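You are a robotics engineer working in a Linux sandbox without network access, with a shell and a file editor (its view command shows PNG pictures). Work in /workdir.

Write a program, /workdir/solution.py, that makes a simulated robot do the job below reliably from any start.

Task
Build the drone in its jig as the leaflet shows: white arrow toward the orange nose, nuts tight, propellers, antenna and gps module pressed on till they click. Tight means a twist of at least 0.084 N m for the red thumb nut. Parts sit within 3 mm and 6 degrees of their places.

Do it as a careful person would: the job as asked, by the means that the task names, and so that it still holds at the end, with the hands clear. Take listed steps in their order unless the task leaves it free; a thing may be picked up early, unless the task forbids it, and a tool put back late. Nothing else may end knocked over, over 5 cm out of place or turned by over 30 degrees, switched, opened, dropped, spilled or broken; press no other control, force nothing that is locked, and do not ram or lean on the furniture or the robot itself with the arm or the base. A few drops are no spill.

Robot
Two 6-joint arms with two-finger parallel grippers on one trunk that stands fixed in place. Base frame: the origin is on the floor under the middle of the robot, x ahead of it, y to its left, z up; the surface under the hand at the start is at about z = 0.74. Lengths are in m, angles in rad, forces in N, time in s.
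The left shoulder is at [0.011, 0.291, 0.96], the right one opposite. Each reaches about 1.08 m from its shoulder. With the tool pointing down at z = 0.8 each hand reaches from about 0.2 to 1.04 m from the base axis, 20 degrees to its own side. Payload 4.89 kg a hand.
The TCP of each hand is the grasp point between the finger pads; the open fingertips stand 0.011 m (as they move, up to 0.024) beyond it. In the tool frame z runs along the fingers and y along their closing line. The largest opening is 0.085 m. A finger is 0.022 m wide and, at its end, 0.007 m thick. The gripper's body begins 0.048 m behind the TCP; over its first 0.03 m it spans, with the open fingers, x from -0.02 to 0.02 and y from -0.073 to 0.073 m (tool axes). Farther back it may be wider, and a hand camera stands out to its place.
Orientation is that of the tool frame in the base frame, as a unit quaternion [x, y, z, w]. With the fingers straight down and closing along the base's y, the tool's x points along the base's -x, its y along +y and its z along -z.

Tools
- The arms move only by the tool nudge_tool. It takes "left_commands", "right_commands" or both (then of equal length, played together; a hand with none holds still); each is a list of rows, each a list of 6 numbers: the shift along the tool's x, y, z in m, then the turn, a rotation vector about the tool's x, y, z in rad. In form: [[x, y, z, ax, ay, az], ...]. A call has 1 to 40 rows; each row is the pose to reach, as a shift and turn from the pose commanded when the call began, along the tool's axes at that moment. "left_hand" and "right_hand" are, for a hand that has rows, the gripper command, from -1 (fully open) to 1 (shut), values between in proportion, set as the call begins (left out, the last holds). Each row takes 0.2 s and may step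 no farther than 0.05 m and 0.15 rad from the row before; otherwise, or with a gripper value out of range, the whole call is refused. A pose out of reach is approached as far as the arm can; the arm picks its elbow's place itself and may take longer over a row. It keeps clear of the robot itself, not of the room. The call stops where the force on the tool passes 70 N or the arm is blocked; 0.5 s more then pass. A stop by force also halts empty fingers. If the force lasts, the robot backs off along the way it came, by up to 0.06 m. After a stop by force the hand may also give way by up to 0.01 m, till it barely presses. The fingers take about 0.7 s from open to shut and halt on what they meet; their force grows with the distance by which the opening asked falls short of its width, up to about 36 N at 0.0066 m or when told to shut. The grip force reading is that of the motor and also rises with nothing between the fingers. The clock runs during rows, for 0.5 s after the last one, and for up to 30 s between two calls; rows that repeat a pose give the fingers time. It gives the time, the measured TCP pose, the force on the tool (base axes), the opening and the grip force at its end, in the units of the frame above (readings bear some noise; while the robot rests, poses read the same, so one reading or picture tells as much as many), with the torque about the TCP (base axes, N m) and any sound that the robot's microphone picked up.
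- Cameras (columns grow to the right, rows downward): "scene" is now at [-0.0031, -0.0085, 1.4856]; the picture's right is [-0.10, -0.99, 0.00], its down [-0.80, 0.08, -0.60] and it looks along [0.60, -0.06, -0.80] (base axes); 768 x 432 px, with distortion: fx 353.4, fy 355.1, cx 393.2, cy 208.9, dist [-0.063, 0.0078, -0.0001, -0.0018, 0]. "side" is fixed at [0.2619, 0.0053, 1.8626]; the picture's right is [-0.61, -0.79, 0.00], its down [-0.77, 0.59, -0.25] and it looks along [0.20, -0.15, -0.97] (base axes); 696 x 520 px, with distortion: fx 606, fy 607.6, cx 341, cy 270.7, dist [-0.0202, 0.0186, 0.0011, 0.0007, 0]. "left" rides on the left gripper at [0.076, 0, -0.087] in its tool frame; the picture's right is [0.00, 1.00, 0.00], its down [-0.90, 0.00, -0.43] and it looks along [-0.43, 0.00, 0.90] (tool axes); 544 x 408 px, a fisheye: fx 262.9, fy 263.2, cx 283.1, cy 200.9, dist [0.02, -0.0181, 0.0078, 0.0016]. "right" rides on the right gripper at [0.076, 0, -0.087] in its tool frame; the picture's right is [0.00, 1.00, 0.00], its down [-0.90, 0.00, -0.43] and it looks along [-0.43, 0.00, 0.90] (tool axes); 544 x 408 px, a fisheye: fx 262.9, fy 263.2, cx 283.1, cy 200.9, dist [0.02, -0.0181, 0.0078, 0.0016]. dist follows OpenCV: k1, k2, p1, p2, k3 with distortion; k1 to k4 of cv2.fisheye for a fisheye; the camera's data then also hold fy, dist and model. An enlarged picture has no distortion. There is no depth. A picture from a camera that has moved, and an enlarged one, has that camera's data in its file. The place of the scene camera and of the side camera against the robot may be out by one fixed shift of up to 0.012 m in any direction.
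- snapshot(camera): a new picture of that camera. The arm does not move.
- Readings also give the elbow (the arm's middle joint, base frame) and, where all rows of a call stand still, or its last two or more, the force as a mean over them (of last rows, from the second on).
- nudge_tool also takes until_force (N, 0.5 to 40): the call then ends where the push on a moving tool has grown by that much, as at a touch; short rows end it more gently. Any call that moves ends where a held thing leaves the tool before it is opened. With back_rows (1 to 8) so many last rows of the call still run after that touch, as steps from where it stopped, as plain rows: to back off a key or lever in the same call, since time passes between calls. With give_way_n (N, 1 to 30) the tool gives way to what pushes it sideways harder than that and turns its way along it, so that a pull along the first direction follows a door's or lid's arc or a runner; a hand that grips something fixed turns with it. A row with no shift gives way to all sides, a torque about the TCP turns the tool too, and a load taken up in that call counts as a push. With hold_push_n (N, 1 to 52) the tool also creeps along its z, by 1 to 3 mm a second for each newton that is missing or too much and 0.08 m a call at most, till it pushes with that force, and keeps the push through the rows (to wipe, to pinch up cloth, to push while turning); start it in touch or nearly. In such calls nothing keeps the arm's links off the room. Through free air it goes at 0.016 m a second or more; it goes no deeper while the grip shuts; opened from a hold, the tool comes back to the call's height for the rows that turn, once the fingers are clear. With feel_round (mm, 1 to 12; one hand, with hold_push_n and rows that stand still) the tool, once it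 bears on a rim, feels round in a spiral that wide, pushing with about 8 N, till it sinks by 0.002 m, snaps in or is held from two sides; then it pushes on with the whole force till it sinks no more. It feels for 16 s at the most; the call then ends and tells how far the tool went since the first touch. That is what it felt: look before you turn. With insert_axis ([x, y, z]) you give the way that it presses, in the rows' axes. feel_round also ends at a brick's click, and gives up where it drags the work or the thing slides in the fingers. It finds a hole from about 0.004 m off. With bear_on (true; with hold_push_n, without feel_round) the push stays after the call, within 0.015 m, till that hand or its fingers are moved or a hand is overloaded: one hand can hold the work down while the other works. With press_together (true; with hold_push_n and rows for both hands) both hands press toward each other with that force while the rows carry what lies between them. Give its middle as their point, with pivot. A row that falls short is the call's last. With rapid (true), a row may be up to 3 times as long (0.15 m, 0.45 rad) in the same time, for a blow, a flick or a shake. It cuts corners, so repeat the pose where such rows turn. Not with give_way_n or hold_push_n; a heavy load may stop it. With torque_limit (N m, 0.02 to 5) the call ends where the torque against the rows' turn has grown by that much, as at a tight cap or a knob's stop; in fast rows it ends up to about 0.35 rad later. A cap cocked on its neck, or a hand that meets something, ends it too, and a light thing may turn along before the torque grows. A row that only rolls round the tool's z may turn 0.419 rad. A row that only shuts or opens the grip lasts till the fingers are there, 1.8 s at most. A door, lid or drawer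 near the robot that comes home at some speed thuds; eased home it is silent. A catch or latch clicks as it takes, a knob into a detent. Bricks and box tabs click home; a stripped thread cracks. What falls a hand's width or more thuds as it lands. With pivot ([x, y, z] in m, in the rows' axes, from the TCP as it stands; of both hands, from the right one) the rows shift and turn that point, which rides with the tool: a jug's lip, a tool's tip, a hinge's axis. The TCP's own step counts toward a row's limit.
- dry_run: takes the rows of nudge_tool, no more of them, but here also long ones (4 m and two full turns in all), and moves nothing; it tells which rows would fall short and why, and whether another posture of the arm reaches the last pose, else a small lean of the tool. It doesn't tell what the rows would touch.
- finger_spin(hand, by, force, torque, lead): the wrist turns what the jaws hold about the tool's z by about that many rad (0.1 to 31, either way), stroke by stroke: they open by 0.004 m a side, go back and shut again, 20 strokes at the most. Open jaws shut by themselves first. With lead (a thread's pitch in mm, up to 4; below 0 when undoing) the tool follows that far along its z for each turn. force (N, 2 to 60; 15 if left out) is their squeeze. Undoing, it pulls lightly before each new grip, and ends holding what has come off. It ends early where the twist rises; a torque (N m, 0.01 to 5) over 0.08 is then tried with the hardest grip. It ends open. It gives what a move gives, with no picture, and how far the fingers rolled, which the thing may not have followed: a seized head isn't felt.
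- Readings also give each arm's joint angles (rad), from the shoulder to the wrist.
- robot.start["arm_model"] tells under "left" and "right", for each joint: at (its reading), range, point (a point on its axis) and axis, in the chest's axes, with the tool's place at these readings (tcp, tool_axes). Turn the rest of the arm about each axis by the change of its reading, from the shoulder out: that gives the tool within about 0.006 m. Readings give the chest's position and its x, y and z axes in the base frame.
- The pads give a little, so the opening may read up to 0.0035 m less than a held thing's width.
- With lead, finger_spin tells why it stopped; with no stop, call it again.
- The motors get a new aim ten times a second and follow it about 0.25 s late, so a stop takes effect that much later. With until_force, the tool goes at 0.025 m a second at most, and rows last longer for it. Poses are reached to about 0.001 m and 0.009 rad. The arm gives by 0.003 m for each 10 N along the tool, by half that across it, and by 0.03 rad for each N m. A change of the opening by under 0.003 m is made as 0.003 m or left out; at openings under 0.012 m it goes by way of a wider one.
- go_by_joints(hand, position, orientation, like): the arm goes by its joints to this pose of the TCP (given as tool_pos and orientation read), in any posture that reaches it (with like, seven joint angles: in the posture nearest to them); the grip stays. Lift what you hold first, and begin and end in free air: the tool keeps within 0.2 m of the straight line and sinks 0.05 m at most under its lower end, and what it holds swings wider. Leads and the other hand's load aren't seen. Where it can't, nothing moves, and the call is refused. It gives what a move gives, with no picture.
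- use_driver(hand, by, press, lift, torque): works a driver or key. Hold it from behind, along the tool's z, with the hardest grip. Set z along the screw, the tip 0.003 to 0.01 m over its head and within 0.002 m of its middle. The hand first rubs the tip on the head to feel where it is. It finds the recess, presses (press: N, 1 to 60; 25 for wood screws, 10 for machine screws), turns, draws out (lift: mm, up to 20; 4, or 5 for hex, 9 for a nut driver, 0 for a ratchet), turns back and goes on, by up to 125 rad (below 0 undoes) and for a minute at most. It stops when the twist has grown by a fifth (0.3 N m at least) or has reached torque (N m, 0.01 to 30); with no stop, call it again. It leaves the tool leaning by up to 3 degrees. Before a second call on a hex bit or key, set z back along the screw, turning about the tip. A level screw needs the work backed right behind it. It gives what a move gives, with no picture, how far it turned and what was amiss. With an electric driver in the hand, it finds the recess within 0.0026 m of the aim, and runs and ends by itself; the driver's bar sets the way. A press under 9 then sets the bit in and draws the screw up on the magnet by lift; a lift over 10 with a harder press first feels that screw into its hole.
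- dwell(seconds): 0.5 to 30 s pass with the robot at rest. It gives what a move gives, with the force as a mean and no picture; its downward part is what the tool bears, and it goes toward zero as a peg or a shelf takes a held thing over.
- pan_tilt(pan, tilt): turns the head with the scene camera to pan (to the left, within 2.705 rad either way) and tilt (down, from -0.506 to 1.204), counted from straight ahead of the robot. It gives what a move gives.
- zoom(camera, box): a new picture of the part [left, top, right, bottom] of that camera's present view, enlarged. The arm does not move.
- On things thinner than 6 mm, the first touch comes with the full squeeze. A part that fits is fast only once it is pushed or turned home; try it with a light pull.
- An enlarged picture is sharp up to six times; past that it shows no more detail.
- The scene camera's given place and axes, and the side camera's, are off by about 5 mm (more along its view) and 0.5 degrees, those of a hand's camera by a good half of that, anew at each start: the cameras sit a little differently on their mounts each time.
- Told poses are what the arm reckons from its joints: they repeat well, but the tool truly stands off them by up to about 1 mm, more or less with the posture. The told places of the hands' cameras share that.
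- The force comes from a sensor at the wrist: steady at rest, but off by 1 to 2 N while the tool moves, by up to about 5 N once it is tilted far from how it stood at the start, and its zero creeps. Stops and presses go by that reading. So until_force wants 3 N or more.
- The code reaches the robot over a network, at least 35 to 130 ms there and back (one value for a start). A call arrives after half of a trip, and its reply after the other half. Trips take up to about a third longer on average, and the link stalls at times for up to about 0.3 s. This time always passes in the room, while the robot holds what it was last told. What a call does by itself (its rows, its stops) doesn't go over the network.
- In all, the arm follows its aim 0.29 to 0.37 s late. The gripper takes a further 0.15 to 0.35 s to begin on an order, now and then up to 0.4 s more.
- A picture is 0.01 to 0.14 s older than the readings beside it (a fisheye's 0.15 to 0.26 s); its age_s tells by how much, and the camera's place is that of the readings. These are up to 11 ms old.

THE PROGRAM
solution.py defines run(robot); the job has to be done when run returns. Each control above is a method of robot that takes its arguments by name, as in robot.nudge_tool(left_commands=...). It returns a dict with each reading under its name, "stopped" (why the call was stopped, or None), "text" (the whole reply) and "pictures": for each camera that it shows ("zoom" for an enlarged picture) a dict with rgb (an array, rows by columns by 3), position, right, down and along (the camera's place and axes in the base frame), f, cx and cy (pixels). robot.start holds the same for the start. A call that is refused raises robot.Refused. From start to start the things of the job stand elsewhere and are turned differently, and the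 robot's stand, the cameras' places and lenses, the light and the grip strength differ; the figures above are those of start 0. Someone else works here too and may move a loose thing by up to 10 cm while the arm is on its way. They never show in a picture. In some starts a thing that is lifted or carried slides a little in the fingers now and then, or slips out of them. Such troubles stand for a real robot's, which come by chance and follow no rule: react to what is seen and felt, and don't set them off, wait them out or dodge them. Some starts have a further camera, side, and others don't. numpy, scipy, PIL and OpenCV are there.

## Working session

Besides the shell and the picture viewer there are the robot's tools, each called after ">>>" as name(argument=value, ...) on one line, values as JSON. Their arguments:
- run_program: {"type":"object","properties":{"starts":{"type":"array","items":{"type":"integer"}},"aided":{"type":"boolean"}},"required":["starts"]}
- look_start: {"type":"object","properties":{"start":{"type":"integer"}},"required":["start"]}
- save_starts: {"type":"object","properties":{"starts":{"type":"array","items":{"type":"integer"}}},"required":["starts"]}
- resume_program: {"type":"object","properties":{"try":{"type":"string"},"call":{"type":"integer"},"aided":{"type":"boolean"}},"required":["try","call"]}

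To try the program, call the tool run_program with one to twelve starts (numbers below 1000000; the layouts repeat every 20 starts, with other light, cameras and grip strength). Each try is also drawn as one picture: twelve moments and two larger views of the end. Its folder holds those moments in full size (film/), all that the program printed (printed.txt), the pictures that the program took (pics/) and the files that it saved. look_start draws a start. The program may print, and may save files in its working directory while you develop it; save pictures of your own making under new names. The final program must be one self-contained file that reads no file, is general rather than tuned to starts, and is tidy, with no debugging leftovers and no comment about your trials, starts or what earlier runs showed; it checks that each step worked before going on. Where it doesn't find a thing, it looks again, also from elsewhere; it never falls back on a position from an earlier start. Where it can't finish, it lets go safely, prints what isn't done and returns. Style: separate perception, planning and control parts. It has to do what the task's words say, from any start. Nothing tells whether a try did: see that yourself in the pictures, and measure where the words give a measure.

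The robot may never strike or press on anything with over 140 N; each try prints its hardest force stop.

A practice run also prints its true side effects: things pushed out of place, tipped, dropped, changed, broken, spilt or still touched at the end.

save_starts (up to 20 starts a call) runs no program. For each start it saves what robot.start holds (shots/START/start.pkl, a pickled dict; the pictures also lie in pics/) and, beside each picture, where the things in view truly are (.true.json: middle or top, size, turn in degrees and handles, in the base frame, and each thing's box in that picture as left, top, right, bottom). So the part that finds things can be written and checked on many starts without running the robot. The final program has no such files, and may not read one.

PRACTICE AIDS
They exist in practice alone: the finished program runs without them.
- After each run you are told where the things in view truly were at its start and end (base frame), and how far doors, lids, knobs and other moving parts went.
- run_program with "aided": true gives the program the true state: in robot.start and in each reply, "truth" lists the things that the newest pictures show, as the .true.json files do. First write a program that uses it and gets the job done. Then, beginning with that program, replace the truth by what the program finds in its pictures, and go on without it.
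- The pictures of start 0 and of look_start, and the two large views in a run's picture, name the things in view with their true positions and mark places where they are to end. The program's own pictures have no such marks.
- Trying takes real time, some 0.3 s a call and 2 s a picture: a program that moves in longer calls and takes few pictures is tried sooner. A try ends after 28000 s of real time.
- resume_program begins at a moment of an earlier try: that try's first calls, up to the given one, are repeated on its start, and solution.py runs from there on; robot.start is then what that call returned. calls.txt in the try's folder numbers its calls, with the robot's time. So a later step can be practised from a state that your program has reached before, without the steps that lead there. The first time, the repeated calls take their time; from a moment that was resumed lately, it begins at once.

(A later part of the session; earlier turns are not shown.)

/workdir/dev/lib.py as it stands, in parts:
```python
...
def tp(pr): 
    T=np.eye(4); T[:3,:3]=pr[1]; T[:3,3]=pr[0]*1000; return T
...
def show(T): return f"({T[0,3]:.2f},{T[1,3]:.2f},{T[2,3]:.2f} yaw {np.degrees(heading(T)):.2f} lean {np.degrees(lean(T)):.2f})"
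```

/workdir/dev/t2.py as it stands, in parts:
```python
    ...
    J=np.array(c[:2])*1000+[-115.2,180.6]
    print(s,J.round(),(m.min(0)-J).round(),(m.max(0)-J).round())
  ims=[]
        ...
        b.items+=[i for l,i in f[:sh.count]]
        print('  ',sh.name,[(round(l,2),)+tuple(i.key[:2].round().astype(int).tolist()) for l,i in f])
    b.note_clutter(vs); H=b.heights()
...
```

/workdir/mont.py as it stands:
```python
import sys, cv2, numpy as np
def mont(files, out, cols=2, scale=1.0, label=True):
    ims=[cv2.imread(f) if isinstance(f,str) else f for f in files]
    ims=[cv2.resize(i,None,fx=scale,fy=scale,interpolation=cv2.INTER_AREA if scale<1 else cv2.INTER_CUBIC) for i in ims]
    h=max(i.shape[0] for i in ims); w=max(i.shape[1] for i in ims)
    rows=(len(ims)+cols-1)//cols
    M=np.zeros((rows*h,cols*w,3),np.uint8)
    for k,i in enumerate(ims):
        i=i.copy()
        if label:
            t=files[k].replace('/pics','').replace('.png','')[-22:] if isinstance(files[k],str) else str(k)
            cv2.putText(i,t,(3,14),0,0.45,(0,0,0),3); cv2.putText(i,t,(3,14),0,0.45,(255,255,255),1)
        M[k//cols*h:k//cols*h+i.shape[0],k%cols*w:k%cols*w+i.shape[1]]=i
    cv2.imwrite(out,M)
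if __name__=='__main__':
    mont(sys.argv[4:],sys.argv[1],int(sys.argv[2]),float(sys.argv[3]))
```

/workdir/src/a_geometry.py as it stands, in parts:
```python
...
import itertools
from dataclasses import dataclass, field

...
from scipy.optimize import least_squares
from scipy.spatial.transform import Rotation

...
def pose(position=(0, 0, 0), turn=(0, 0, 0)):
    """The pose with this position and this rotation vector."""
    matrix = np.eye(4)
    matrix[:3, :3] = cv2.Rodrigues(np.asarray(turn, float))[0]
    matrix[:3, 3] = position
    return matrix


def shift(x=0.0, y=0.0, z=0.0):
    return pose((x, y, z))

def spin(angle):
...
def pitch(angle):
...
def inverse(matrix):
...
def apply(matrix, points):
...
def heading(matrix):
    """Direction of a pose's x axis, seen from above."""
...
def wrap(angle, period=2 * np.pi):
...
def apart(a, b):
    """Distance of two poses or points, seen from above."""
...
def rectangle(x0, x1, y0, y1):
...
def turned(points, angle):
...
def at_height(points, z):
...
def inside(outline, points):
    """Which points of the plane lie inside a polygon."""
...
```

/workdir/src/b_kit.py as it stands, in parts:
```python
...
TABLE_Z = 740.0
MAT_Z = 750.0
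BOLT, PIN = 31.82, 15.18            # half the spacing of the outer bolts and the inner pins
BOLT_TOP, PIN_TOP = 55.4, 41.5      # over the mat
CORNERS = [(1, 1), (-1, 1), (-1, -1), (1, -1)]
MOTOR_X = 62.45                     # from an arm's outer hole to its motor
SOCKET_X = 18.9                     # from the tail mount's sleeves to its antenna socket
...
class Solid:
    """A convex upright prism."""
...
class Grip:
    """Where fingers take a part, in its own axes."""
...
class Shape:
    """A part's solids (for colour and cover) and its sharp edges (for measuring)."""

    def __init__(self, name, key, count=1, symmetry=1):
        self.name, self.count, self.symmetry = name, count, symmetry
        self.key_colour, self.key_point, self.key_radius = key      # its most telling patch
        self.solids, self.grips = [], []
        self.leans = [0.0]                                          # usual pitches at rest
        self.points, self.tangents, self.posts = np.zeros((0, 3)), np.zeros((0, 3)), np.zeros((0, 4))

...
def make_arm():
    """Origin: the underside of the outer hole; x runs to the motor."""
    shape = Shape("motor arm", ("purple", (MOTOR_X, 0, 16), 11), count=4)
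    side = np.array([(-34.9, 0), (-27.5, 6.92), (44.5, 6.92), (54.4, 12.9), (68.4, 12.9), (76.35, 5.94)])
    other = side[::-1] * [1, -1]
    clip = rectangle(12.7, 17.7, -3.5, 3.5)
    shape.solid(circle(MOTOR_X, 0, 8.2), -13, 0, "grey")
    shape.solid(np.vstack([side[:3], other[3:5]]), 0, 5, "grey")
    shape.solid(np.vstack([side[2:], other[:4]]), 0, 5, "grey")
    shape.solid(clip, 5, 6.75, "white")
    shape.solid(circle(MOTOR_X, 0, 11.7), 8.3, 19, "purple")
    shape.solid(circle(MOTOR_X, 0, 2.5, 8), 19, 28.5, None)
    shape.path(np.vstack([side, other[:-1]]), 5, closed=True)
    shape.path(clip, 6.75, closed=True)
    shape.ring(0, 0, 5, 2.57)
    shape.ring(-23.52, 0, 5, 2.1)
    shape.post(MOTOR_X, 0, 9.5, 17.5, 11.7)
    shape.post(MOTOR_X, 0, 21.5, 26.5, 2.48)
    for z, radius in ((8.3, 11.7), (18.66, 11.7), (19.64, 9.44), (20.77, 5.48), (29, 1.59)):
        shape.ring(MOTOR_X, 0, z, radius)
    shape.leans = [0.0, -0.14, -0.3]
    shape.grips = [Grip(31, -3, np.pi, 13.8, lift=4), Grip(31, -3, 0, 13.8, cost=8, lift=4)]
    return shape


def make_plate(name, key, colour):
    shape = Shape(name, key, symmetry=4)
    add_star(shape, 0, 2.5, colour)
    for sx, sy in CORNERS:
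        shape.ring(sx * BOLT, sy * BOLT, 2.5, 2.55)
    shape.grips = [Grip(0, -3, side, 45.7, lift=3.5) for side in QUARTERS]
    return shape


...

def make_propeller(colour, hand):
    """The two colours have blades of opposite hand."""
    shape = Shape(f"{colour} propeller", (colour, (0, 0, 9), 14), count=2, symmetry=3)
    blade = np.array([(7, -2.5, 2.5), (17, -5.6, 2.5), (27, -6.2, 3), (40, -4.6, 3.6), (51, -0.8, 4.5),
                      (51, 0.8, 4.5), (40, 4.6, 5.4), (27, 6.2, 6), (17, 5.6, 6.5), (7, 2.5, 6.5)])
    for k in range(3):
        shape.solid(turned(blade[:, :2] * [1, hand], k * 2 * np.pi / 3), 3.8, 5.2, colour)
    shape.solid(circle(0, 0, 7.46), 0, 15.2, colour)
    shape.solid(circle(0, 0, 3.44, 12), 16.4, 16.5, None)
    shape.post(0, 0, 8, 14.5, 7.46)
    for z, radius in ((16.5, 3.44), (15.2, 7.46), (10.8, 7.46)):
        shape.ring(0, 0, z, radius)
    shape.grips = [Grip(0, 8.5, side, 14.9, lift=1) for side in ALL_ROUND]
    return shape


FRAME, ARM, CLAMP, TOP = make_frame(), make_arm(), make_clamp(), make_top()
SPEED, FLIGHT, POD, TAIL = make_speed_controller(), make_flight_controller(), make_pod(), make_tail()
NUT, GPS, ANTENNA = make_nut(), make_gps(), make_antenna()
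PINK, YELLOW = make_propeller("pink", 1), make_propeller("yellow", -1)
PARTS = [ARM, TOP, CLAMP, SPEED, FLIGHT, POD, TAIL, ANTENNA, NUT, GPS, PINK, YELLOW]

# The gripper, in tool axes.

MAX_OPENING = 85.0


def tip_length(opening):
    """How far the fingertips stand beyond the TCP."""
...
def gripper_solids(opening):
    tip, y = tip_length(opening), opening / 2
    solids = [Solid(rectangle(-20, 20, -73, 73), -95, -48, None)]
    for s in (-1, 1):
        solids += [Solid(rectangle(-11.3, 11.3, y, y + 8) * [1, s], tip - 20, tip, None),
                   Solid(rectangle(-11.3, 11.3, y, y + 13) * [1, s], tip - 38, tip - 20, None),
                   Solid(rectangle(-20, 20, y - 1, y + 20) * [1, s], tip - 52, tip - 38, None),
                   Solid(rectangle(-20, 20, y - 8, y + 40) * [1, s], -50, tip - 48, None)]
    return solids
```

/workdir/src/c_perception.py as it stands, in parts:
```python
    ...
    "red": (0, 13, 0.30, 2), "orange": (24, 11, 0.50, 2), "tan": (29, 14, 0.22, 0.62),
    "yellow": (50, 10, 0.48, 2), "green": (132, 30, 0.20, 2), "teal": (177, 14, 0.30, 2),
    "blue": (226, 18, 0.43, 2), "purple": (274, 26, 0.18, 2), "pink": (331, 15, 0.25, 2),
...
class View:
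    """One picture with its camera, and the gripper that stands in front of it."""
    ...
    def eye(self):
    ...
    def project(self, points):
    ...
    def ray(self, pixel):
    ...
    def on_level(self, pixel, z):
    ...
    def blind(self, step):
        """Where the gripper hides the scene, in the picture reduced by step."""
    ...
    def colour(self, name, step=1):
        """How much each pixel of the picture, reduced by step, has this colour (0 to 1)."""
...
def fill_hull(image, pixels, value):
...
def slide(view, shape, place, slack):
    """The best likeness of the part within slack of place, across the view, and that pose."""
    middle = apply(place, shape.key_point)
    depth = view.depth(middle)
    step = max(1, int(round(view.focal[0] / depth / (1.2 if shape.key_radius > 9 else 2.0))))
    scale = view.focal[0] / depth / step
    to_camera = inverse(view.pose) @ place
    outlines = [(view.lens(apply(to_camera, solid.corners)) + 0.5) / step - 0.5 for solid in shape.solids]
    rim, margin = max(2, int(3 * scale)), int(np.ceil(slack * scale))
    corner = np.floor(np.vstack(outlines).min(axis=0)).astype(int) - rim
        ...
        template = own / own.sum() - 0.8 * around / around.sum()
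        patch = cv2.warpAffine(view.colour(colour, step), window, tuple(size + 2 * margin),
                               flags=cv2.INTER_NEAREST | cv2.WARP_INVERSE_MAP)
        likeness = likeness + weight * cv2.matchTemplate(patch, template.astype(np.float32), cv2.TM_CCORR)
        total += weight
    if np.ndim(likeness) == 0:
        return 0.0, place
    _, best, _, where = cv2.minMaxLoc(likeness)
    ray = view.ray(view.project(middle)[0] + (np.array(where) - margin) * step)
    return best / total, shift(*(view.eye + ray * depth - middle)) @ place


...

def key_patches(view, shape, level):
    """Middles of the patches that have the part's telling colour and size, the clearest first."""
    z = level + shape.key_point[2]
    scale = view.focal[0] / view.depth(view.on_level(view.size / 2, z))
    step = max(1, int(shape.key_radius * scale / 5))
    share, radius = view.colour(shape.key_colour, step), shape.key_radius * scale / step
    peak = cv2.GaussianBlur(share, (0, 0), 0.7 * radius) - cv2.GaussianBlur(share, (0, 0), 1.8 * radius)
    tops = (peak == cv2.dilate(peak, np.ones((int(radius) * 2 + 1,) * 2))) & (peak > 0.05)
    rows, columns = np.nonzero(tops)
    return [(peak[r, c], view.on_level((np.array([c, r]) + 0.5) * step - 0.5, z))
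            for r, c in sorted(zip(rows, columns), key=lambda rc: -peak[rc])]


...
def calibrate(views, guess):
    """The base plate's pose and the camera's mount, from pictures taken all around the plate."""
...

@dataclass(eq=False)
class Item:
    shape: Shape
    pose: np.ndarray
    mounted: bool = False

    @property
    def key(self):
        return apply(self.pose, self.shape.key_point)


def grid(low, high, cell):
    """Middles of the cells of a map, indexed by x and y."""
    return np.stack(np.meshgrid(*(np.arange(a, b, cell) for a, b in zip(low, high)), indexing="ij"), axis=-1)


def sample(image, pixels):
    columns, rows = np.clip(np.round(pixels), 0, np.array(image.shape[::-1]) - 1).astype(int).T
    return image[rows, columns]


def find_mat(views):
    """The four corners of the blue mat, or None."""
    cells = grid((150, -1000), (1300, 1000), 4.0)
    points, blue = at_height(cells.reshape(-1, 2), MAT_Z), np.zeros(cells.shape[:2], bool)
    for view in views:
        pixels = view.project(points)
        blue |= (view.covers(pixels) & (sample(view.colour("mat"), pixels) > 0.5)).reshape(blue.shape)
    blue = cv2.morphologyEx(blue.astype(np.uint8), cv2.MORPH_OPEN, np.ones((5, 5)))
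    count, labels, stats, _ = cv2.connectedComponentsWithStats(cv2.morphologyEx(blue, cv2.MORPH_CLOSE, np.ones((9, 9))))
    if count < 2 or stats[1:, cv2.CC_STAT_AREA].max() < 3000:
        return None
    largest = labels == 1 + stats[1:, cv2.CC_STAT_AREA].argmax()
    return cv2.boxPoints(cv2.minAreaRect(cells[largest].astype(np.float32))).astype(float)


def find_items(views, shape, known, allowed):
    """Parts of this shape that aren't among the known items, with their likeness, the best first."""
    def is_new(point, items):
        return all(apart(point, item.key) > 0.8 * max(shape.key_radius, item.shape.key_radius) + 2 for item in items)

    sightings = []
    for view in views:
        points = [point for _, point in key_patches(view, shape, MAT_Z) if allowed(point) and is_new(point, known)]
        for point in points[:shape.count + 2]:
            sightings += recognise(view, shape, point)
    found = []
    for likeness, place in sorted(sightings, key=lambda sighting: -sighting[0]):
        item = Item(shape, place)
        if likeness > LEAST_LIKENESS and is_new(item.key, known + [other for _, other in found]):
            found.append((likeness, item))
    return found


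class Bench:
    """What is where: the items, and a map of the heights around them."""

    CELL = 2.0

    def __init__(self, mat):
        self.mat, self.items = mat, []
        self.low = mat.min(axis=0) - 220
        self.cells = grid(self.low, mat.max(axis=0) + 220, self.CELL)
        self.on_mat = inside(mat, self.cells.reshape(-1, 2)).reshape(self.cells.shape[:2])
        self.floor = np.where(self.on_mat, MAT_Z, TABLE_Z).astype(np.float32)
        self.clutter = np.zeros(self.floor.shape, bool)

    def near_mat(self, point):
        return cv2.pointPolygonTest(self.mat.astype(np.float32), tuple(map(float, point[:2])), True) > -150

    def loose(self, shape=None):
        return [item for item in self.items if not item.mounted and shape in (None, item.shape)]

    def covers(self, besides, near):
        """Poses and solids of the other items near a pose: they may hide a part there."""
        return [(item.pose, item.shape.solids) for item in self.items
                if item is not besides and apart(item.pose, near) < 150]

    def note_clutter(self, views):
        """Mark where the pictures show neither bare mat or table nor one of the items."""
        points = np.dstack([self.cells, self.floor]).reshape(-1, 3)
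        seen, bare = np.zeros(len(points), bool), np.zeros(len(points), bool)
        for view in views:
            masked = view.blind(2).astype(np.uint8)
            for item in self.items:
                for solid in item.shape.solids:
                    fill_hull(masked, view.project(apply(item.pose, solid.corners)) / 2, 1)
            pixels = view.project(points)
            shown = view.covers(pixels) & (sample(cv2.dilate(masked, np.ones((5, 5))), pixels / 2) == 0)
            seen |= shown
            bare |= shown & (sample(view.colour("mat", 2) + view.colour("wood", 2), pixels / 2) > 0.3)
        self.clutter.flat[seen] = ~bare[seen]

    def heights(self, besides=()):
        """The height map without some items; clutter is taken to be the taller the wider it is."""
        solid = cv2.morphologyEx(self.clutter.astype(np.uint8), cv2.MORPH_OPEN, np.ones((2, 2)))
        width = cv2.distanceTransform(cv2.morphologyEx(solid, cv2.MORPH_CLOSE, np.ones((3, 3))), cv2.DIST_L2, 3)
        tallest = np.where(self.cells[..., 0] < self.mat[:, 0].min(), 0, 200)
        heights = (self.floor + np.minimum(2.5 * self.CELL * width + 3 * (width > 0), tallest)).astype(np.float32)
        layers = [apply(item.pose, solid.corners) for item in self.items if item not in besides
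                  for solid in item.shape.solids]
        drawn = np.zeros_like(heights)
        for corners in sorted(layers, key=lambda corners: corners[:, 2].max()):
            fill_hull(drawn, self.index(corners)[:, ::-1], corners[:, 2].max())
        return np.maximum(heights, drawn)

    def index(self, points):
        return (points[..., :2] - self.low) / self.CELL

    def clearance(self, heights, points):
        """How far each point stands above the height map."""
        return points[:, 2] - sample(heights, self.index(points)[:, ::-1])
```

View /tmp/a.png

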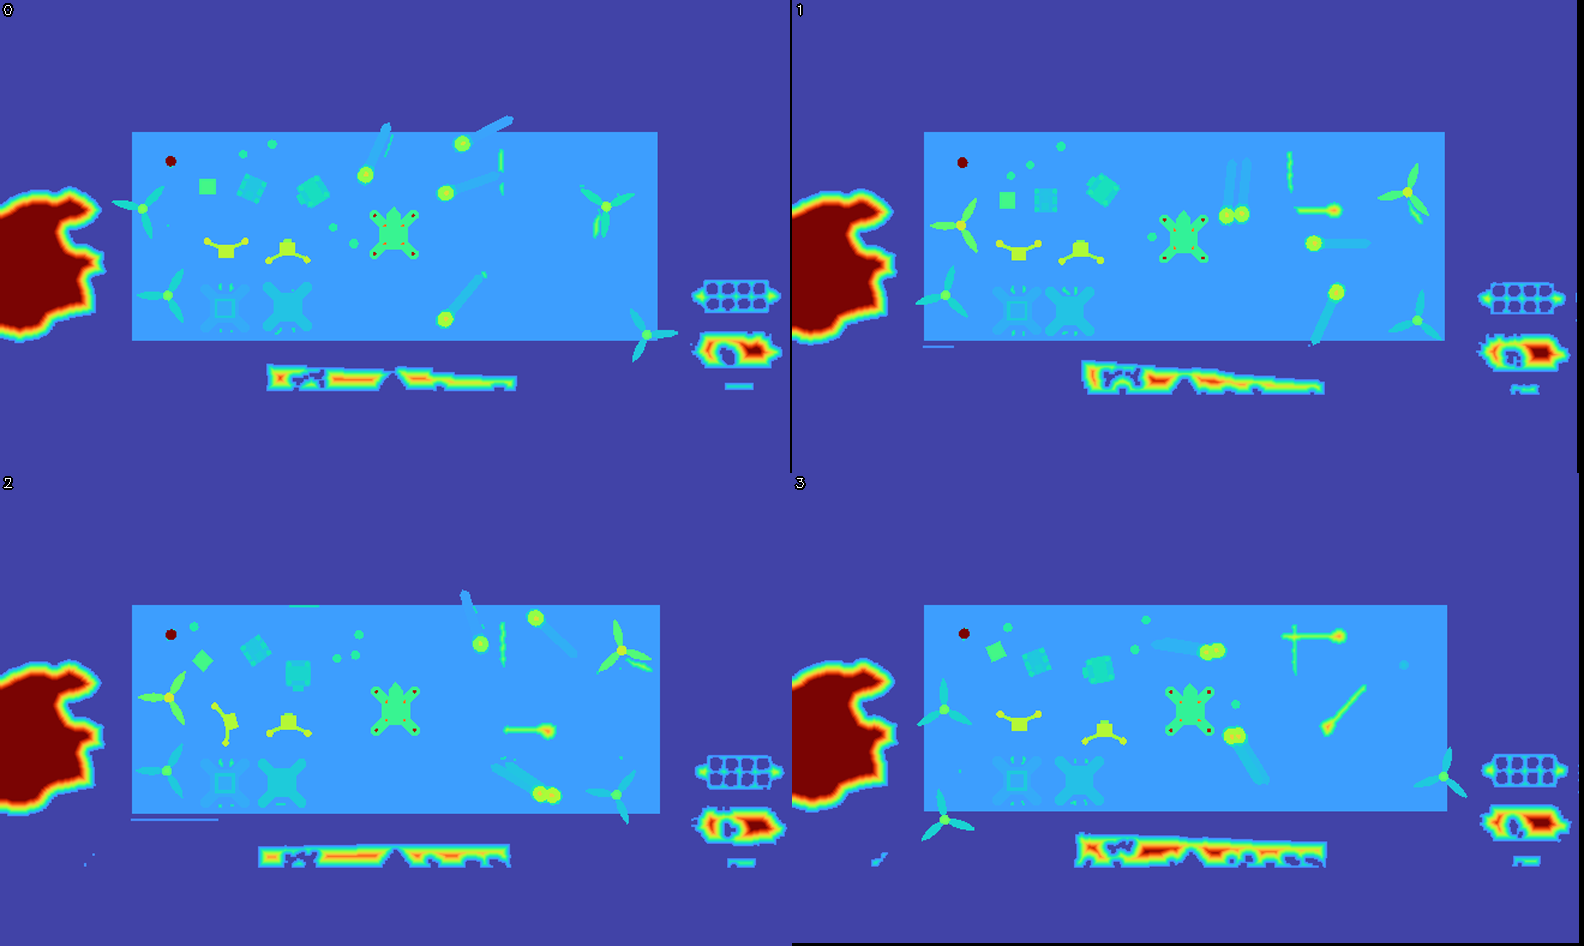

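```bash
cd /workdir; python3 - <<'E'
s=open('src/b_kit.py').read()
s=s.replace('''    def __init__(self, name, key, count=1, symmetry=1):
        self.name, self.count, self.symmetry = name, count, symmetry
''','''    def __init__(self, name, key, count=1, symmetry=1, rest=0.0):
        self.name, self.count, self.symmetry = name, count, symmetry
        self.rest = rest                                            # usual height over the mat
''')
s=s.replace('''(MOTOR_X, 0, 16), 11), count=4)''','''(MOTOR_X, 0, 16), 11), count=4, rest=13)''')
s=s.replace('''shape = Shape(name, key, symmetry=4)''','''shape = Shape(name, key, symmetry=4, rest=9)''')
s=s.replace('''shape.grips = [Grip(31, -3, np.pi, 13.8, lift=4), Grip(31, -3, 0, 13.8, cost=8, lift=4)]''',
'''shape.grips = [Grip(x, -3, side, 13.8, cost=(31 - x) / 10 + extra, lift=3.5)
                   for x in (31, 20, 8) for side, extra in ((np.pi, 0), (0, 8))]''')
s=s.replace('''    blade = np.array([(7, -2.5, 2.5), (17, -5.6, 2.5), (27, -6.2, 3), (40, -4.6, 3.6), (51, -0.8, 4.5),
                      (51, 0.8, 4.5), (40, 4.6, 5.4), (27, 6.2, 6), (17, 5.6, 6.5), (7, 2.5, 6.5)])
    for k in range(3):
        shape.solid(turned(blade[:, :2] * [1, hand], k * 2 * np.pi / 3), 3.8, 5.2, colour)''','''    side = np.array([(7, 2.5), (17, 5.6), (27, 6.2), (40, 4.6), (51, 0.8)])
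    for k in range(3):
        shape.solid(turned(np.vstack([side, side[::-1] * [1, -1]]), k * 2 * np.pi / 3), 3.8, 5.2, colour)''')
s=s.replace('''def make_propeller(colour, hand):
    """The two colours have blades of opposite hand."""
''','''def make_propeller(colour):
''').replace('make_propeller("pink", 1), make_propeller("yellow", -1)','make_propeller("pink"), make_propeller("yellow")')
s=s.replace('''

# The gripper, in tool axes.
''','''

@dataclass(eq=False)
class Place:
    """Where a part goes: its seat in the axes of the part that carries it."""
    shape: Shape
    carrier: "Place"
    seat: np.ndarray
    depth: float                # how far above its seat the part meets its bolt, shaft or socket
    fastening: str = "rest"     # rest, screw or click
    item: "Item" = None


def leaflet(base):
    """The leaflet's steps after the first; the places of one step may be filled in any order."""
    def on_bolts(shape, z, x=0.0, y=0.0, angle=0.0, top=BOLT_TOP, fastening="rest"):
        return Place(shape, base, shift(x, y, z) @ spin(angle), top - z, fastening)

    arms = [on_bolts(ARM, 13, sx * BOLT, sy * BOLT, np.arctan2(sy, sx)) for sx, sy in CORNERS]
    tail, top = on_bolts(TAIL, 20.5, -BOLT, angle=np.pi), on_bolts(TOP, 44.5)
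    return [arms,
            [on_bolts(CLAMP, 18)],
            [on_bolts(SPEED, 20.5, top=PIN_TOP)],
            [on_bolts(FLIGHT, 29.5, top=PIN_TOP)],
            [on_bolts(POD, 20.5, BOLT), tail],
            [top],
            [on_bolts(NUT, 47, sx * BOLT, sy * BOLT, fastening="screw") for sx, sy in CORNERS],
            [Place(GPS, top, shift(z=2.5), 4.5, "click")],
            [Place(ANTENNA, tail, shift(SOCKET_X, 0, 11), 11, "click")],
            [Place(shape, arm, shift(MOTOR_X, 0, 20.8), 8.2, "click")
             for shape, arm in zip([PINK, YELLOW, PINK, YELLOW], arms)]]


# The gripper, in tool axes.
''')
s=s.replace('''    solids = [Solid(rectangle(-20, 20, -73, 73), -95, -48, None)]''','''    solids = [Solid(rectangle(-22, 22, -opening / 2 - 35, opening / 2 + 35), -95, -48, None)]''')
open('src/b_kit.py','w').write(s)
s=open('src/c_perception.py').read()
s=s.replace('"yellow": (50, 10, 0.48, 2)','"yellow": (55, 14, 0.45, 2)')
s=s.replace('''def key_patches(view, shape, level):''','''def key_patches(view, shape):''').replace("z = level + shape.key_point[2]","z = MAT_Z + shape.rest + shape.key_point[2]").replace("key_patches(view, shape, MAT_Z)","key_patches(view, shape)")
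a=s.index("class Bench:")
s=s[:a]+'''class Bench:
    """What is where: the items, and a map of the heights around them."""

    CELL = 2.0

    def __init__(self, mat):
        self.mat, self.items = mat, []
        self.low = mat.min(axis=0) - 240
        self.cells = grid(self.low, mat.max(axis=0) + 240, self.CELL)
        on_mat = inside(mat, self.cells.reshape(-1, 2)).reshape(self.cells.shape[:2]).astype(np.uint8)
        self.inland = self.CELL * cv2.distanceTransform(on_mat, cv2.DIST_L2, 3)     # distance to the mat's edge
        self.floor = np.where(on_mat, MAT_Z, TABLE_Z).astype(np.float32)
        self.clutter = on_mat == 0

    def near_mat(self, point):
        return cv2.pointPolygonTest(self.mat.astype(np.float32), tuple(map(float, point[:2])), True) > -150

    def loose(self, shape=None):
        return [item for item in self.items if not item.mounted and shape in (None, item.shape)]

    def covers(self, besides, near):
        """Poses and solids of the other items near a pose: they may hide a part there."""
        return [(item.pose, item.shape.solids) for item in self.items
                if item is not besides and apart(item.pose, near) < 150]

    def note_clutter(self, views):
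        """Mark where the pictures show neither bare mat or table nor one of the items."""
        points = np.dstack([self.cells, self.floor]).reshape(-1, 3)
        seen, bare = np.zeros(len(points), bool), np.zeros(len(points), bool)
        for view in views:
            drawn = np.zeros_like(view.blind(2), np.uint8)
            for item in self.items:
                for solid in item.shape.solids:
                    fill_hull(drawn, view.project(apply(item.pose, solid.corners)) / 2, 1)
            pixels = view.project(points) / 2
            shown = view.covers(2 * pixels) & ~sample(view.blind(2), pixels)
            explained = sample(cv2.dilate(drawn, np.ones((5, 5))), pixels) > 0
            seen |= shown
            bare |= shown & (explained | (sample(view.colour("mat", 2), pixels) > 0.3)
                             | (sample(view.colour("wood", 2), pixels) > 0.3) & (self.inland.ravel() < 10))
        self.clutter.flat[seen] = ~bare[seen]

    def heights(self, besides=()):
        """The height map without some items; clutter is taken to be the taller the wider it is."""
        clutter = cv2.morphologyEx(self.clutter.astype(np.uint8), cv2.MORPH_OPEN, np.ones((2, 2)))
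        width = cv2.distanceTransform(cv2.morphologyEx(clutter, cv2.MORPH_CLOSE, np.ones((7, 7))), cv2.DIST_L2, 3)
        tallest = np.where(self.cells[..., 0] < self.mat[:, 0].min(), 0, 200)    # in front lies the room's floor
        heights = self.floor + np.minimum(2.5 * self.CELL * width + 3 * (width > 0), tallest)
        layers = [apply(item.pose, solid.corners) for item in self.items if item not in besides
                  for solid in item.shape.solids]
        drawn = np.zeros_like(self.floor)
        for corners in sorted(layers, key=lambda corners: corners[:, 2].max()):
            fill_hull(drawn, self.index(corners), corners[:, 2].max())
        return np.maximum(heights, drawn).astype(np.float32)

    def index(self, points):
        return (points[:, 1::-1] - self.low[::-1]) / self.CELL

    def clearance(self, heights, points):
        """How far each point stands above the height map."""
        return points[:, 2] - sample(heights, self.index(points))
'''
open('src/c_perception.py','w').write(s)
E
git init -q . 2>/dev/null; printf 'runs/\nshots/\npics/\nstart0/\n__pycache__/\n*.pkl\n' > .gitignore
git mv -k src/d_control.py src/e_control.py 2>/dev/null; [ -f src/d_control.py ] && mv src/d_control.py src/e_control.py
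cat > src/d_planning.py <<'E'


# ======================================================================================
# Planning
# ======================================================================================

DOWN = pose(turn=(np.pi, 0, 0))     # fingers down, camera toward +x
FINGER_GAP = 5.0                    # between each pad and a part before the fingers shut


class ArmModel:
    """The joints of one arm, to tell which tool poses it reaches and how its wrist winds."""

    def __init__(self, start, name):
        model = start["arm_model"][name]
        chest = shift(*1000 * np.array(start["chest position"]))
        chest[:3, :3] = np.array(start["chest axes"]).T
        self.at, self.range = np.array(model["at"]), np.array(model["range"])
        self.points = apply(chest, 1000 * np.array(model["point"]))
        self.axes = np.array(model["axis"]) @ chest[:3, :3].T
        self.tool = shift(*1000 * np.array(model["tcp"]))
        self.tool[:3, :3] = np.array(model["tool_axes"]).T
        self.tool = chest @ self.tool

    def forward(self, joints):
        """The tool's pose, and how each joint shifts and turns it."""
        chain, axes, points = np.eye(4), [], []
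        for point, axis, angle in zip(self.points, self.axes, joints - self.at):
            axes.append(chain[:3, :3] @ axis)
            points.append(apply(chain, point))
            chain = chain @ shift(*point) @ pose(turn=axis * angle) @ shift(*-point)
        tool = chain @ self.tool
        return tool, np.c_[np.cross(axes, tool[:3, 3] - points) / 500, axes].T

    def solve(self, target):
        """The joint angles for a tool pose, or None if it is out of comfortable reach."""
        joints = self.at.copy()
        here = self.tool
        unwound = spin(wrap(heading(here) - heading(target)))
        target_here = shift(*target[:3, 3]) @ unwound @ shift(*-target[:3, 3]) @ target
        for goal in (target_here, target):
            for _ in range(25):
                tool, slopes = self.forward(joints)
                error = np.r_[(goal[:3, 3] - tool[:3, 3]) / 500,
                              Rotation.from_matrix(goal[:3, :3] @ tool[:3, :3].T).as_rotvec()]
                if np.abs(error).max() < 2e-3:
                    break
                change = np.linalg.solve(slopes.T @ slopes + 1e-3 * np.eye(len(joints)), slopes.T @ error)
                joints += change * min(1, 0.5 / np.abs(change).max())
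            else:
                return None
            joints[-1] += self.winding * wrap(heading(target) - heading(goal))
        joints[-1] = wrap(joints[-1])
        margin = np.minimum(joints - self.range[:, 0], self.range[:, 1] - joints)
        return joints if (margin[np.any(self.axes, axis=1)] > 0.12).all() else None

    @property
    def winding(self):
        """The way the last joint turns when the tool, pointing down, turns to the left."""
        return -np.sign(self.axes[-1] @ self.tool[:3, 2])

    def turn_to(self, here, joints, target):
        """The turn about the vertical from here to target that keeps the wrist within its range."""
        turn = wrap(heading(target) - heading(here))
        goal = self.solve(target)
        if goal is None:
            return turn
        needed = self.winding * (goal[-1] - joints[-1])
        return needed + wrap(turn - needed)


def tool_down(position, side):
    """Fingers straight down at position, with the camera standing toward side."""
    return shift(*position) @ spin(side) @ DOWN


def tool_on(grip, lift=0.0):
    """The tool's pose in a part's axes."""
    return tool_down((grip.x, 0, grip.tips + tip_length(grip.width) + lift), grip.side)


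def viewpoint(point, side, offset=(35, 0, 110)):
    """The tool pose, fingers down, in whose axes point lies at offset."""
    return tool_down(point, side) @ shift(*-np.array(offset, float))


def between(start, end, share, turn):
    """A pose on the way from start to end that turns by turn about the vertical."""
    rest = Rotation.from_matrix((spin(turn) @ start)[:3, :3].T @ end[:3, :3]).as_rotvec()
    result = spin(share * turn) @ start @ pose(turn=share * rest)
    result[:3, 3] = start[:3, 3] + share * (end[:3, 3] - start[:3, 3])
    return result


def underside(solids, down, spacing=4.0):
    """Points along the edges of the solids' faces that look down (toward +z or -z)."""
    points = []
    for solid in solids:
        for a, b in zip(solid.outline, np.roll(solid.outline, -1, axis=0)):
            shares = np.linspace(0, 1, int(np.linalg.norm(b - a) / spacing) + 1, endpoint=False)[:, None]
            points.append(at_height(a + shares * (b - a), solid.top if down > 0 else solid.bottom))
        points.append(at_height(solid.outline.mean(axis=0), solid.top if down > 0 else solid.bottom))
    return np.vstack(points)


@lru_cache(maxsize=None)
def gripper_points(opening):
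    camera = Solid(rectangle(22, 95, -22, 22), -110, -72, None)
    return underside(gripper_solids(opening) + [camera], +1)


@lru_cache(maxsize=None)
def part_points(shape):
    return underside(shape.solids, -1)


def crowding(bench, heights, tool, width):
    """A cost for how deep the fingers, opened around a part, reach into the height map."""
    points = apply(tool, gripper_points(round(width + 2 * FINGER_GAP)))
    depth = np.clip(1.0 - bench.clearance(heights, points), 0, 8)
    return depth.max() + 0.2 * depth.sum()


def route(bench, heights, start, end, turn, points):
    """Poses from start to end that keep these points of the tool clear of the height map."""
    count = int(max(apart(start, end) / 15, abs(turn) / 0.15)) + 2
    poses = [between(start, end, share, turn) for share in np.linspace(0, 1, count)]
    widened = cv2.dilate(heights, np.ones((9, 9)))
    needed = np.array([p[2, 3] + max(0, 7 - bench.clearance(widened, apply(p, points)).min()) for p in poses])
    level = np.minimum(np.maximum.accumulate(needed), np.maximum.accumulate(needed[::-1])[::-1])
    level = np.maximum(level, np.maximum(np.r_[level[1:], level[-1]], np.r_[level[0], level[:-1]]))
    return [shift(z=z - p[2, 3]) @ p for p, z in zip(poses, level)] + [end]


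def seat_turns(shape):
    """The turns about its axis with which a part fits its seat."""
    count = 12 if shape.symmetry in (0, 3) else shape.symmetry
    return [spin(2 * np.pi * k / count) for k in range(count)]


@dataclass
class Plan:
    hand: "Hand"
    item: Item
    grip: Grip
    lift: float
    place: Place
    turn: np.ndarray        # of the part about its axis, in its seat
    cost: float

    @property
    def held(self):
        """The part's pose in the tool's axes."""
        return inverse(tool_on(self.grip, self.lift))


def seat_of(place):
    return place.carrier.item.pose @ place.seat


def plan_move(bench, hands, item, places, refused=()):
    """The best hand, grip and place for an item, or None if no hand reaches."""
    heights, options = bench.heights([item]), []
    for grip in item.shape.grips:
        picks = [(crowding(bench, heights, item.pose @ tool_on(grip, lift), grip.width) + lift / 2, lift)
                 for lift in np.linspace(0, grip.lift, 3)]
        cost, lift = min(picks)
        pick = item.pose @ tool_on(grip, lift)
        cost += grip.cost + 10 * sum(np.abs(inverse(pick) @ other - np.eye(4))[:3, :3].max() < 0.4
                                     and apart(pick, other) < 6 for other in refused)
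        options.append((cost + 0.4 * abs(wrap(heading(pick) - np.pi)), grip, lift, pick))
    plans = []
    for cost, grip, lift, pick in sorted(options, key=lambda option: option[0])[:6]:
        for place, turn in itertools.product(places, seat_turns(item.shape)):
            put = seat_of(place) @ turn @ tool_on(grip, lift)
            total = cost + crowding(bench, heights, put, grip.width - 3) + 0.6 * abs(wrap(heading(put) - np.pi))
            plans += [(Plan(hand, item, grip, lift, place, turn, total + hand.effort(pick)), pick, put) for hand in hands]
    for plan, pick, put in sorted(plans, key=lambda entry: entry[0].cost)[:60]:
        if all(plan.hand.arm.solve(shift(z=z) @ tool) is not None for tool in (pick, put) for z in (0, 90)):
            return plan
    return None


def in_the_way(bench, place, margin=14):
    """The loose items that lie under or close to the part of a place."""
    outline = apply(seat_of(place), part_points(place.shape))[:, :2]
    return [item for item in bench.loose() if apart(item.pose, seat_of(place)) < 200
            and cdist(outline, apply(item.pose, part_points(item.shape))[:, :2]).min() < margin]


def free_spot(bench, item, jig):
    """The nearest pose on the mat, away from the drone, where an item has room all around."""
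    middle = item.shape.middle
    radius = np.linalg.norm((item.shape.corners - middle)[:, :2], axis=1).max()
    bare = (bench.heights([item]) == MAT_Z) & (bench.inland > 15)
    room = bench.CELL * cv2.distanceTransform(bare.astype(np.uint8), cv2.DIST_L2, 3) - radius
    from_jig = np.linalg.norm(bench.cells - jig[:2, 3], axis=2) - radius
    cost = (np.linalg.norm(bench.cells - apply(item.pose, middle)[:2], axis=2)
            + 20 * np.maximum(22 - room, 0) + 20 * np.maximum(135 - from_jig, 0))
    x, y = bench.cells.reshape(-1, 2)[cost.argmin()]
    resting = shift(x, y) @ spin(heading(item.pose)) @ pitch(item.shape.leans[len(item.shape.leans) // 2]) @ shift(*-middle)
    return shift(z=MAT_Z - apply(resting, item.shape.corners)[:, 2].min()) @ resting
E
sed -i 's/^from dataclasses import dataclass, field/from dataclasses import dataclass\nfrom functools import lru_cache/; s/^from scipy.spatial.transform import Rotation/from scipy.spatial.distance import cdist\nfrom scipy.spatial.transform import Rotation/' src/a_geometry.py
cd dev; sed -i 's/(round(l,2),)+/(round(float(l),2),)+/; s/for l,i in f\])/for l,i in f[:sh.count+1]],end=";")/; s/^    print(s,J.round/    #print(s,J.round/' t2.py; python3 t2.py
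```

```text
[[426.0, 320.0], [426.0, -556.0], [774.0, -556.0], [774.0, 320.0]]
   base plate [(0.81, 563, -121), (0.37, 621, -290)];   motor arm [(0.76, 731, -31), (0.75, 497, -160), (0.74, 530, -45), (0.73, 447, -3)];   top plate [(0.8, 714, -402)];   clamp plate [(0.86, 712, -299), (0.47, 827, -149)];   speed controller [(0.7, 524, -255), (0.47, 784, 394)];   flight controller [(0.84, 520, -357)];   camera pod [(0.8, 621, -298), (0.45, 539, -623)];   tail mount [(0.86, 625, -400)];   antenna [(0.88, 473, -492), (0.5, 466, -372)];   thumb nut [(0.89, 462, -372), (0.87, 445, -323), (0.76, 611, -187), (0.74, 584, -222), (0.58, 464, -514)];   gps module [(0.89, 516, -431), (0.46, 778, -286)];   pink propeller [(0.86, 553, -540), (0.8, 762, 301)];   yellow propeller [(0.69, 698, -498), (0.37, 550, 234)];t 3.6765499114990234
[[618.0, -504.0], [966.0, -504.0], [966.0, 364.0], [618.0, 364.0]]
   base plate [(0.82, 762, -72), (0.37, 816, -243)];   motor arm [(0.76, 799, 146), (0.75, 756, 4), (0.71, 878, 182), (0.69, 745, 175)];   top plate [(0.84, 910, -349)];   clamp plate [(0.86, 909, -245), (0.46, 1024, -19)];   speed controller [(0.67, 714, -206), (0.48, 978, 436)];   flight controller [(0.83, 731, -302)];   camera pod [(0.81, 813, -244), (0.39, 735, -568)];   tail mount [(0.89, 821, -347)];   antenna [(0.88, 668, -441), (0.52, 675, -327)];   thumb nut [(0.92, 672, -328), (0.92, 690, -360), (0.9, 641, -277), (0.8, 792, -125), (0.75, 794, -135)];   gps module [(0.89, 731, -366), (0.43, 974, 97)];   pink propeller [(0.88, 773, -443), (0.84, 931, 318)];   yellow propeller [(0.75, 889, -470), (0.4, 718, 301), (0.38, 728, 286)];t 3.611219882965088
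[[518.0, -360.0], [866.0, -360.0], [866.0, 520.0], [518.0, 520.0]]
   base plate [(0.84, 660, 78), (0.36, 715, -92)];   motor arm [(0.77, 541, 312), (0.73, 584, 224), (0.72, 826, 321), (0.67, 719, 329)];   top plate [(0.87, 809, -205)];   clamp plate [(0.86, 810, -102), (0.47, 925, 52)];   speed controller [(0.54, 632, -84), (0.47, 879, 594)];   flight controller [(0.85, 593, -155)];   camera pod [(0.82, 713, -100), (0.4, 636, -423)];   tail mount [(0.87, 711, -197)];   antenna [(0.89, 566, -296), (0.44, 559, -250)];   thumb nut [(0.88, 553, -258), (0.85, 606, -20), (0.85, 566, 17), (0.84, 600, 11), (0.56, 555, -317)];   gps module [(0.92, 610, -243), (0.42, 874, -84)];   pink propeller [(0.87, 671, -299), (0.84, 833, 446), (0.33, 669, -312)];   yellow propeller [(0.81, 793, -303), (0.4, 592, 455), (0.35, 603, 447)];t 3.745396852493286
[[518.0, -508.0], [862.0, -508.0], [862.0, 364.0], [518.0, 364.0]]
   base plate [(0.8, 661, -66), (0.36, 732, -221)];   motor arm [(0.76, 593, -30), (0.73, 731, 4), (0.69, 713, 162), (0.68, 570, 180)];   top plate [(0.83, 806, -353)];   clamp plate [(0.85, 806, -252), (0.47, 920, 49)];   speed controller [(0.7, 625, -216), (0.47, 876, 437)];   flight controller [(0.85, 612, -321)];   camera pod [(0.82, 726, -209), (0.45, 630, -569)];   tail mount [(0.88, 717, -350)];   antenna [(0.87, 565, -442), (0.47, 559, -364)];   thumb nut [(0.89, 555, -369), (0.81, 591, -158), (0.79, 542, -139), (0.77, 682, 10), (0.57, 554, -463)];   gps module [(0.91, 595, -389), (0.48, 868, -239)];   pink propeller [(0.88, 691, -475), (0.79, 803, 357)];   yellow propeller [(0.81, 617, 291), (0.53, 875, -474)];t 3.4504404067993164
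```

View /tmp/a.png

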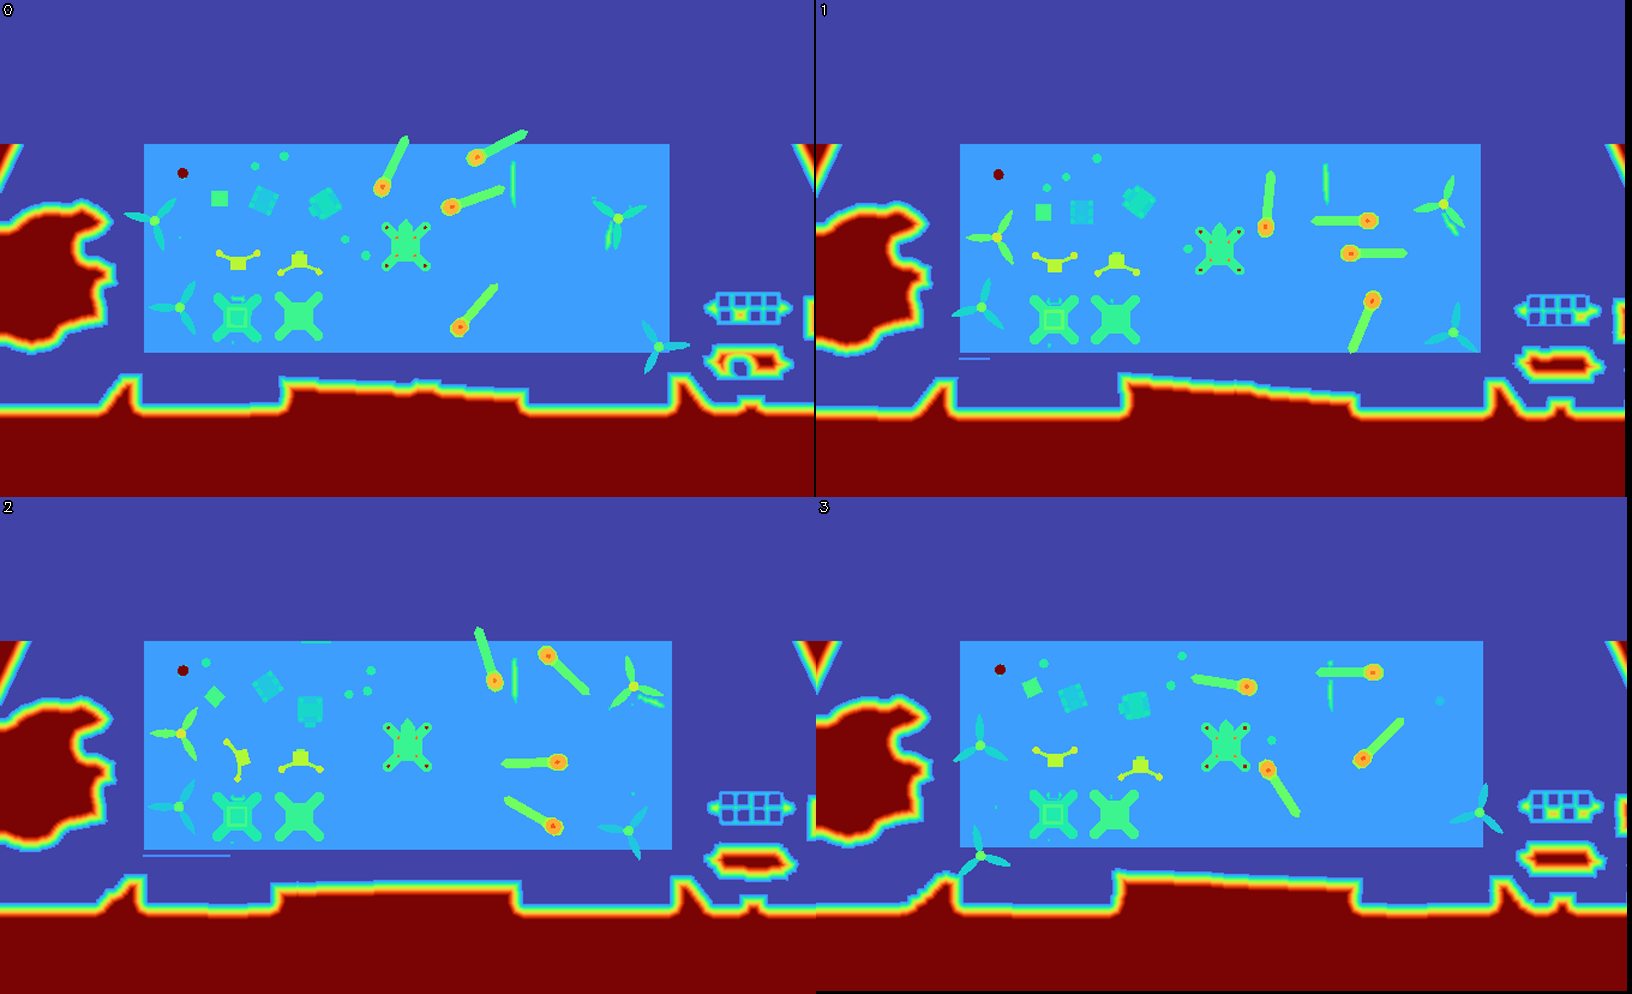

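```bash
cd /workdir; python3 - <<'E'
s=open('src/c_perception.py').read()
s=s.replace('''    ray = view.ray(view.project(middle)[0] + (np.array(where) - margin) * step)
    return best / total, shift(*(view.eye + ray * depth - middle)) @ place''','''    pixel = view.project(middle)[0] + (np.array(where) - margin) * step
    return best / total, shift(*(view.on_level(pixel, middle[2]) - middle)) @ place''')
s=s.replace('''"""The best likeness of the part within slack of place, across the view, and that pose."""''','''"""The best likeness of the part within slack of place, at the same height, and that pose."""''')
open('src/c_perception.py','w').write(s)
s=open('src/b_kit.py').read()
s=s.replace('(colour, (0, 0, 9), 14), count=2','(colour, (0, 0, 9), 28), count=2')
open('src/b_kit.py','w').write(s)
E
cd dev; cat > t3.py <<'E'
from lib import *
ims=[];im2=[]
for s in range(4):
    L=pickle.load(open(f'/workdir/runs/006_start{s}/log.pkl','rb'))
    vs=[View(e[2],np.eye(4),tp(e[3]),85) for e in L if e[0]=='survey']
    t=time.time()
    b=Bench(find_mat(vs)); fr=find_items(vs,FRAME,[],b.near_mat)[0][1]
    for k,h in enumerate(('left','right')):
        cv=[View(e[2],np.eye(4),tp(e[3]),85) for e in L if e[1]==h and e[0]=='cal']
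        f=calibrate(cv,fr.pose); print(h,show(f.pose),round(f.support,2))
        for v in vs[2*k:2*k+2]: v.mount=cv[0].mount
    b=Bench(find_mat(vs)); b.items=[Item(FRAME,f.pose,True)]
    for sh in PARTS:
        f=find_items(vs,sh,b.items,b.near_mat)
        b.items+=[i for l,i in f[:sh.count]]
        print('  ',sh.name[:6],[round(float(l),2) for l,i in f[:sh.count+1]],end=';')
    b.note_clutter(vs); H=b.heights()
    print('t',time.time()-t)
    ims.append(cv2.applyColorMap(np.clip((H-735)*3.5,0,255).astype(np.uint8),cv2.COLORMAP_TURBO)[100:330])
    if s<2: im2+=[(np.dstack([v.colour(c) for c in ('mat','yellow','white')])*255).astype(np.uint8) for v in (vs[0],vs[1],vs[3])]
mont(ims,'/tmp/a.png',2,1.2); mont(im2,'/tmp/b.png',3,0.8)
E
python3 t3.py
```

```text
left (595.06,-118.48,750.44 yaw 179.60 lean 0.13) 0.73
right (594.84,-119.37,750.93 yaw 179.85 lean 0.16) 0.79
   motor  [0.78, 0.75, 0.73, 0.72];   top pl [0.8];   clamp  [0.85, 0.48];   speed  [0.7, 0.46];   flight [0.85];   camera [0.79, 0.44];   tail m [0.85];   antenn [0.88, 0.49];   thumb  [0.89, 0.87, 0.76, 0.73, 0.57];   gps mo [0.89, 0.46];   pink p [0.88, 0.8];   yellow [0.71, 0.69];t 4.303384065628052
left (794.21,-68.75,750.49 yaw 179.65 lean 0.16) 0.73
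right (794.31,-69.20,750.35 yaw 179.72 lean 0.20) 0.77
   motor  [0.76, 0.75, 0.71, 0.7];   top pl [0.83];   clamp  [0.88, 0.45];   speed  [0.68, 0.48];   flight [0.84];   camera [0.79, 0.39];   tail m [0.86];   antenn [0.87, 0.51];   thumb  [0.93, 0.91, 0.89, 0.79, 0.58];   gps mo [0.89, 0.43];   pink p [0.88, 0.83];   yellow [0.8, 0.73];t 3.8906497955322266
left (694.79,81.85,750.95 yaw 179.77 lean 0.22) 0.79
right (694.11,81.06,750.09 yaw -179.87 lean 0.15) 0.8
   motor  [0.77, 0.73, 0.72, 0.69];   top pl [0.86];   clamp  [0.85, 0.48];   speed  [0.55, 0.48];   flight [0.85];   camera [0.8, 0.39];   tail m [0.86];   antenn [0.89, 0.42];   thumb  [0.86, 0.83, 0.82, 0.82, 0.56];   gps mo [0.9, 0.42];   pink p [0.89, 0.83];   yellow [0.82, 0.79];t 3.9846315383911133
left (693.44,-70.80,750.40 yaw 179.66 lean 0.05) 0.74
right (694.43,-71.02,750.16 yaw 179.34 lean 0.11) 0.77
   motor  [0.76, 0.73, 0.7, 0.67];   top pl [0.83];   clamp  [0.84, 0.48];   speed  [0.69, 0.47];   flight [0.85];   camera [0.83, 0.44];   tail m [0.87];   antenn [0.86, 0.46];   thumb  [0.88, 0.8, 0.8, 0.76, 0.57];   gps mo [0.89, 0.48];   pink p [0.87, 0.79];   yellow [0.79, 0.54];t 3.856109142303467
```

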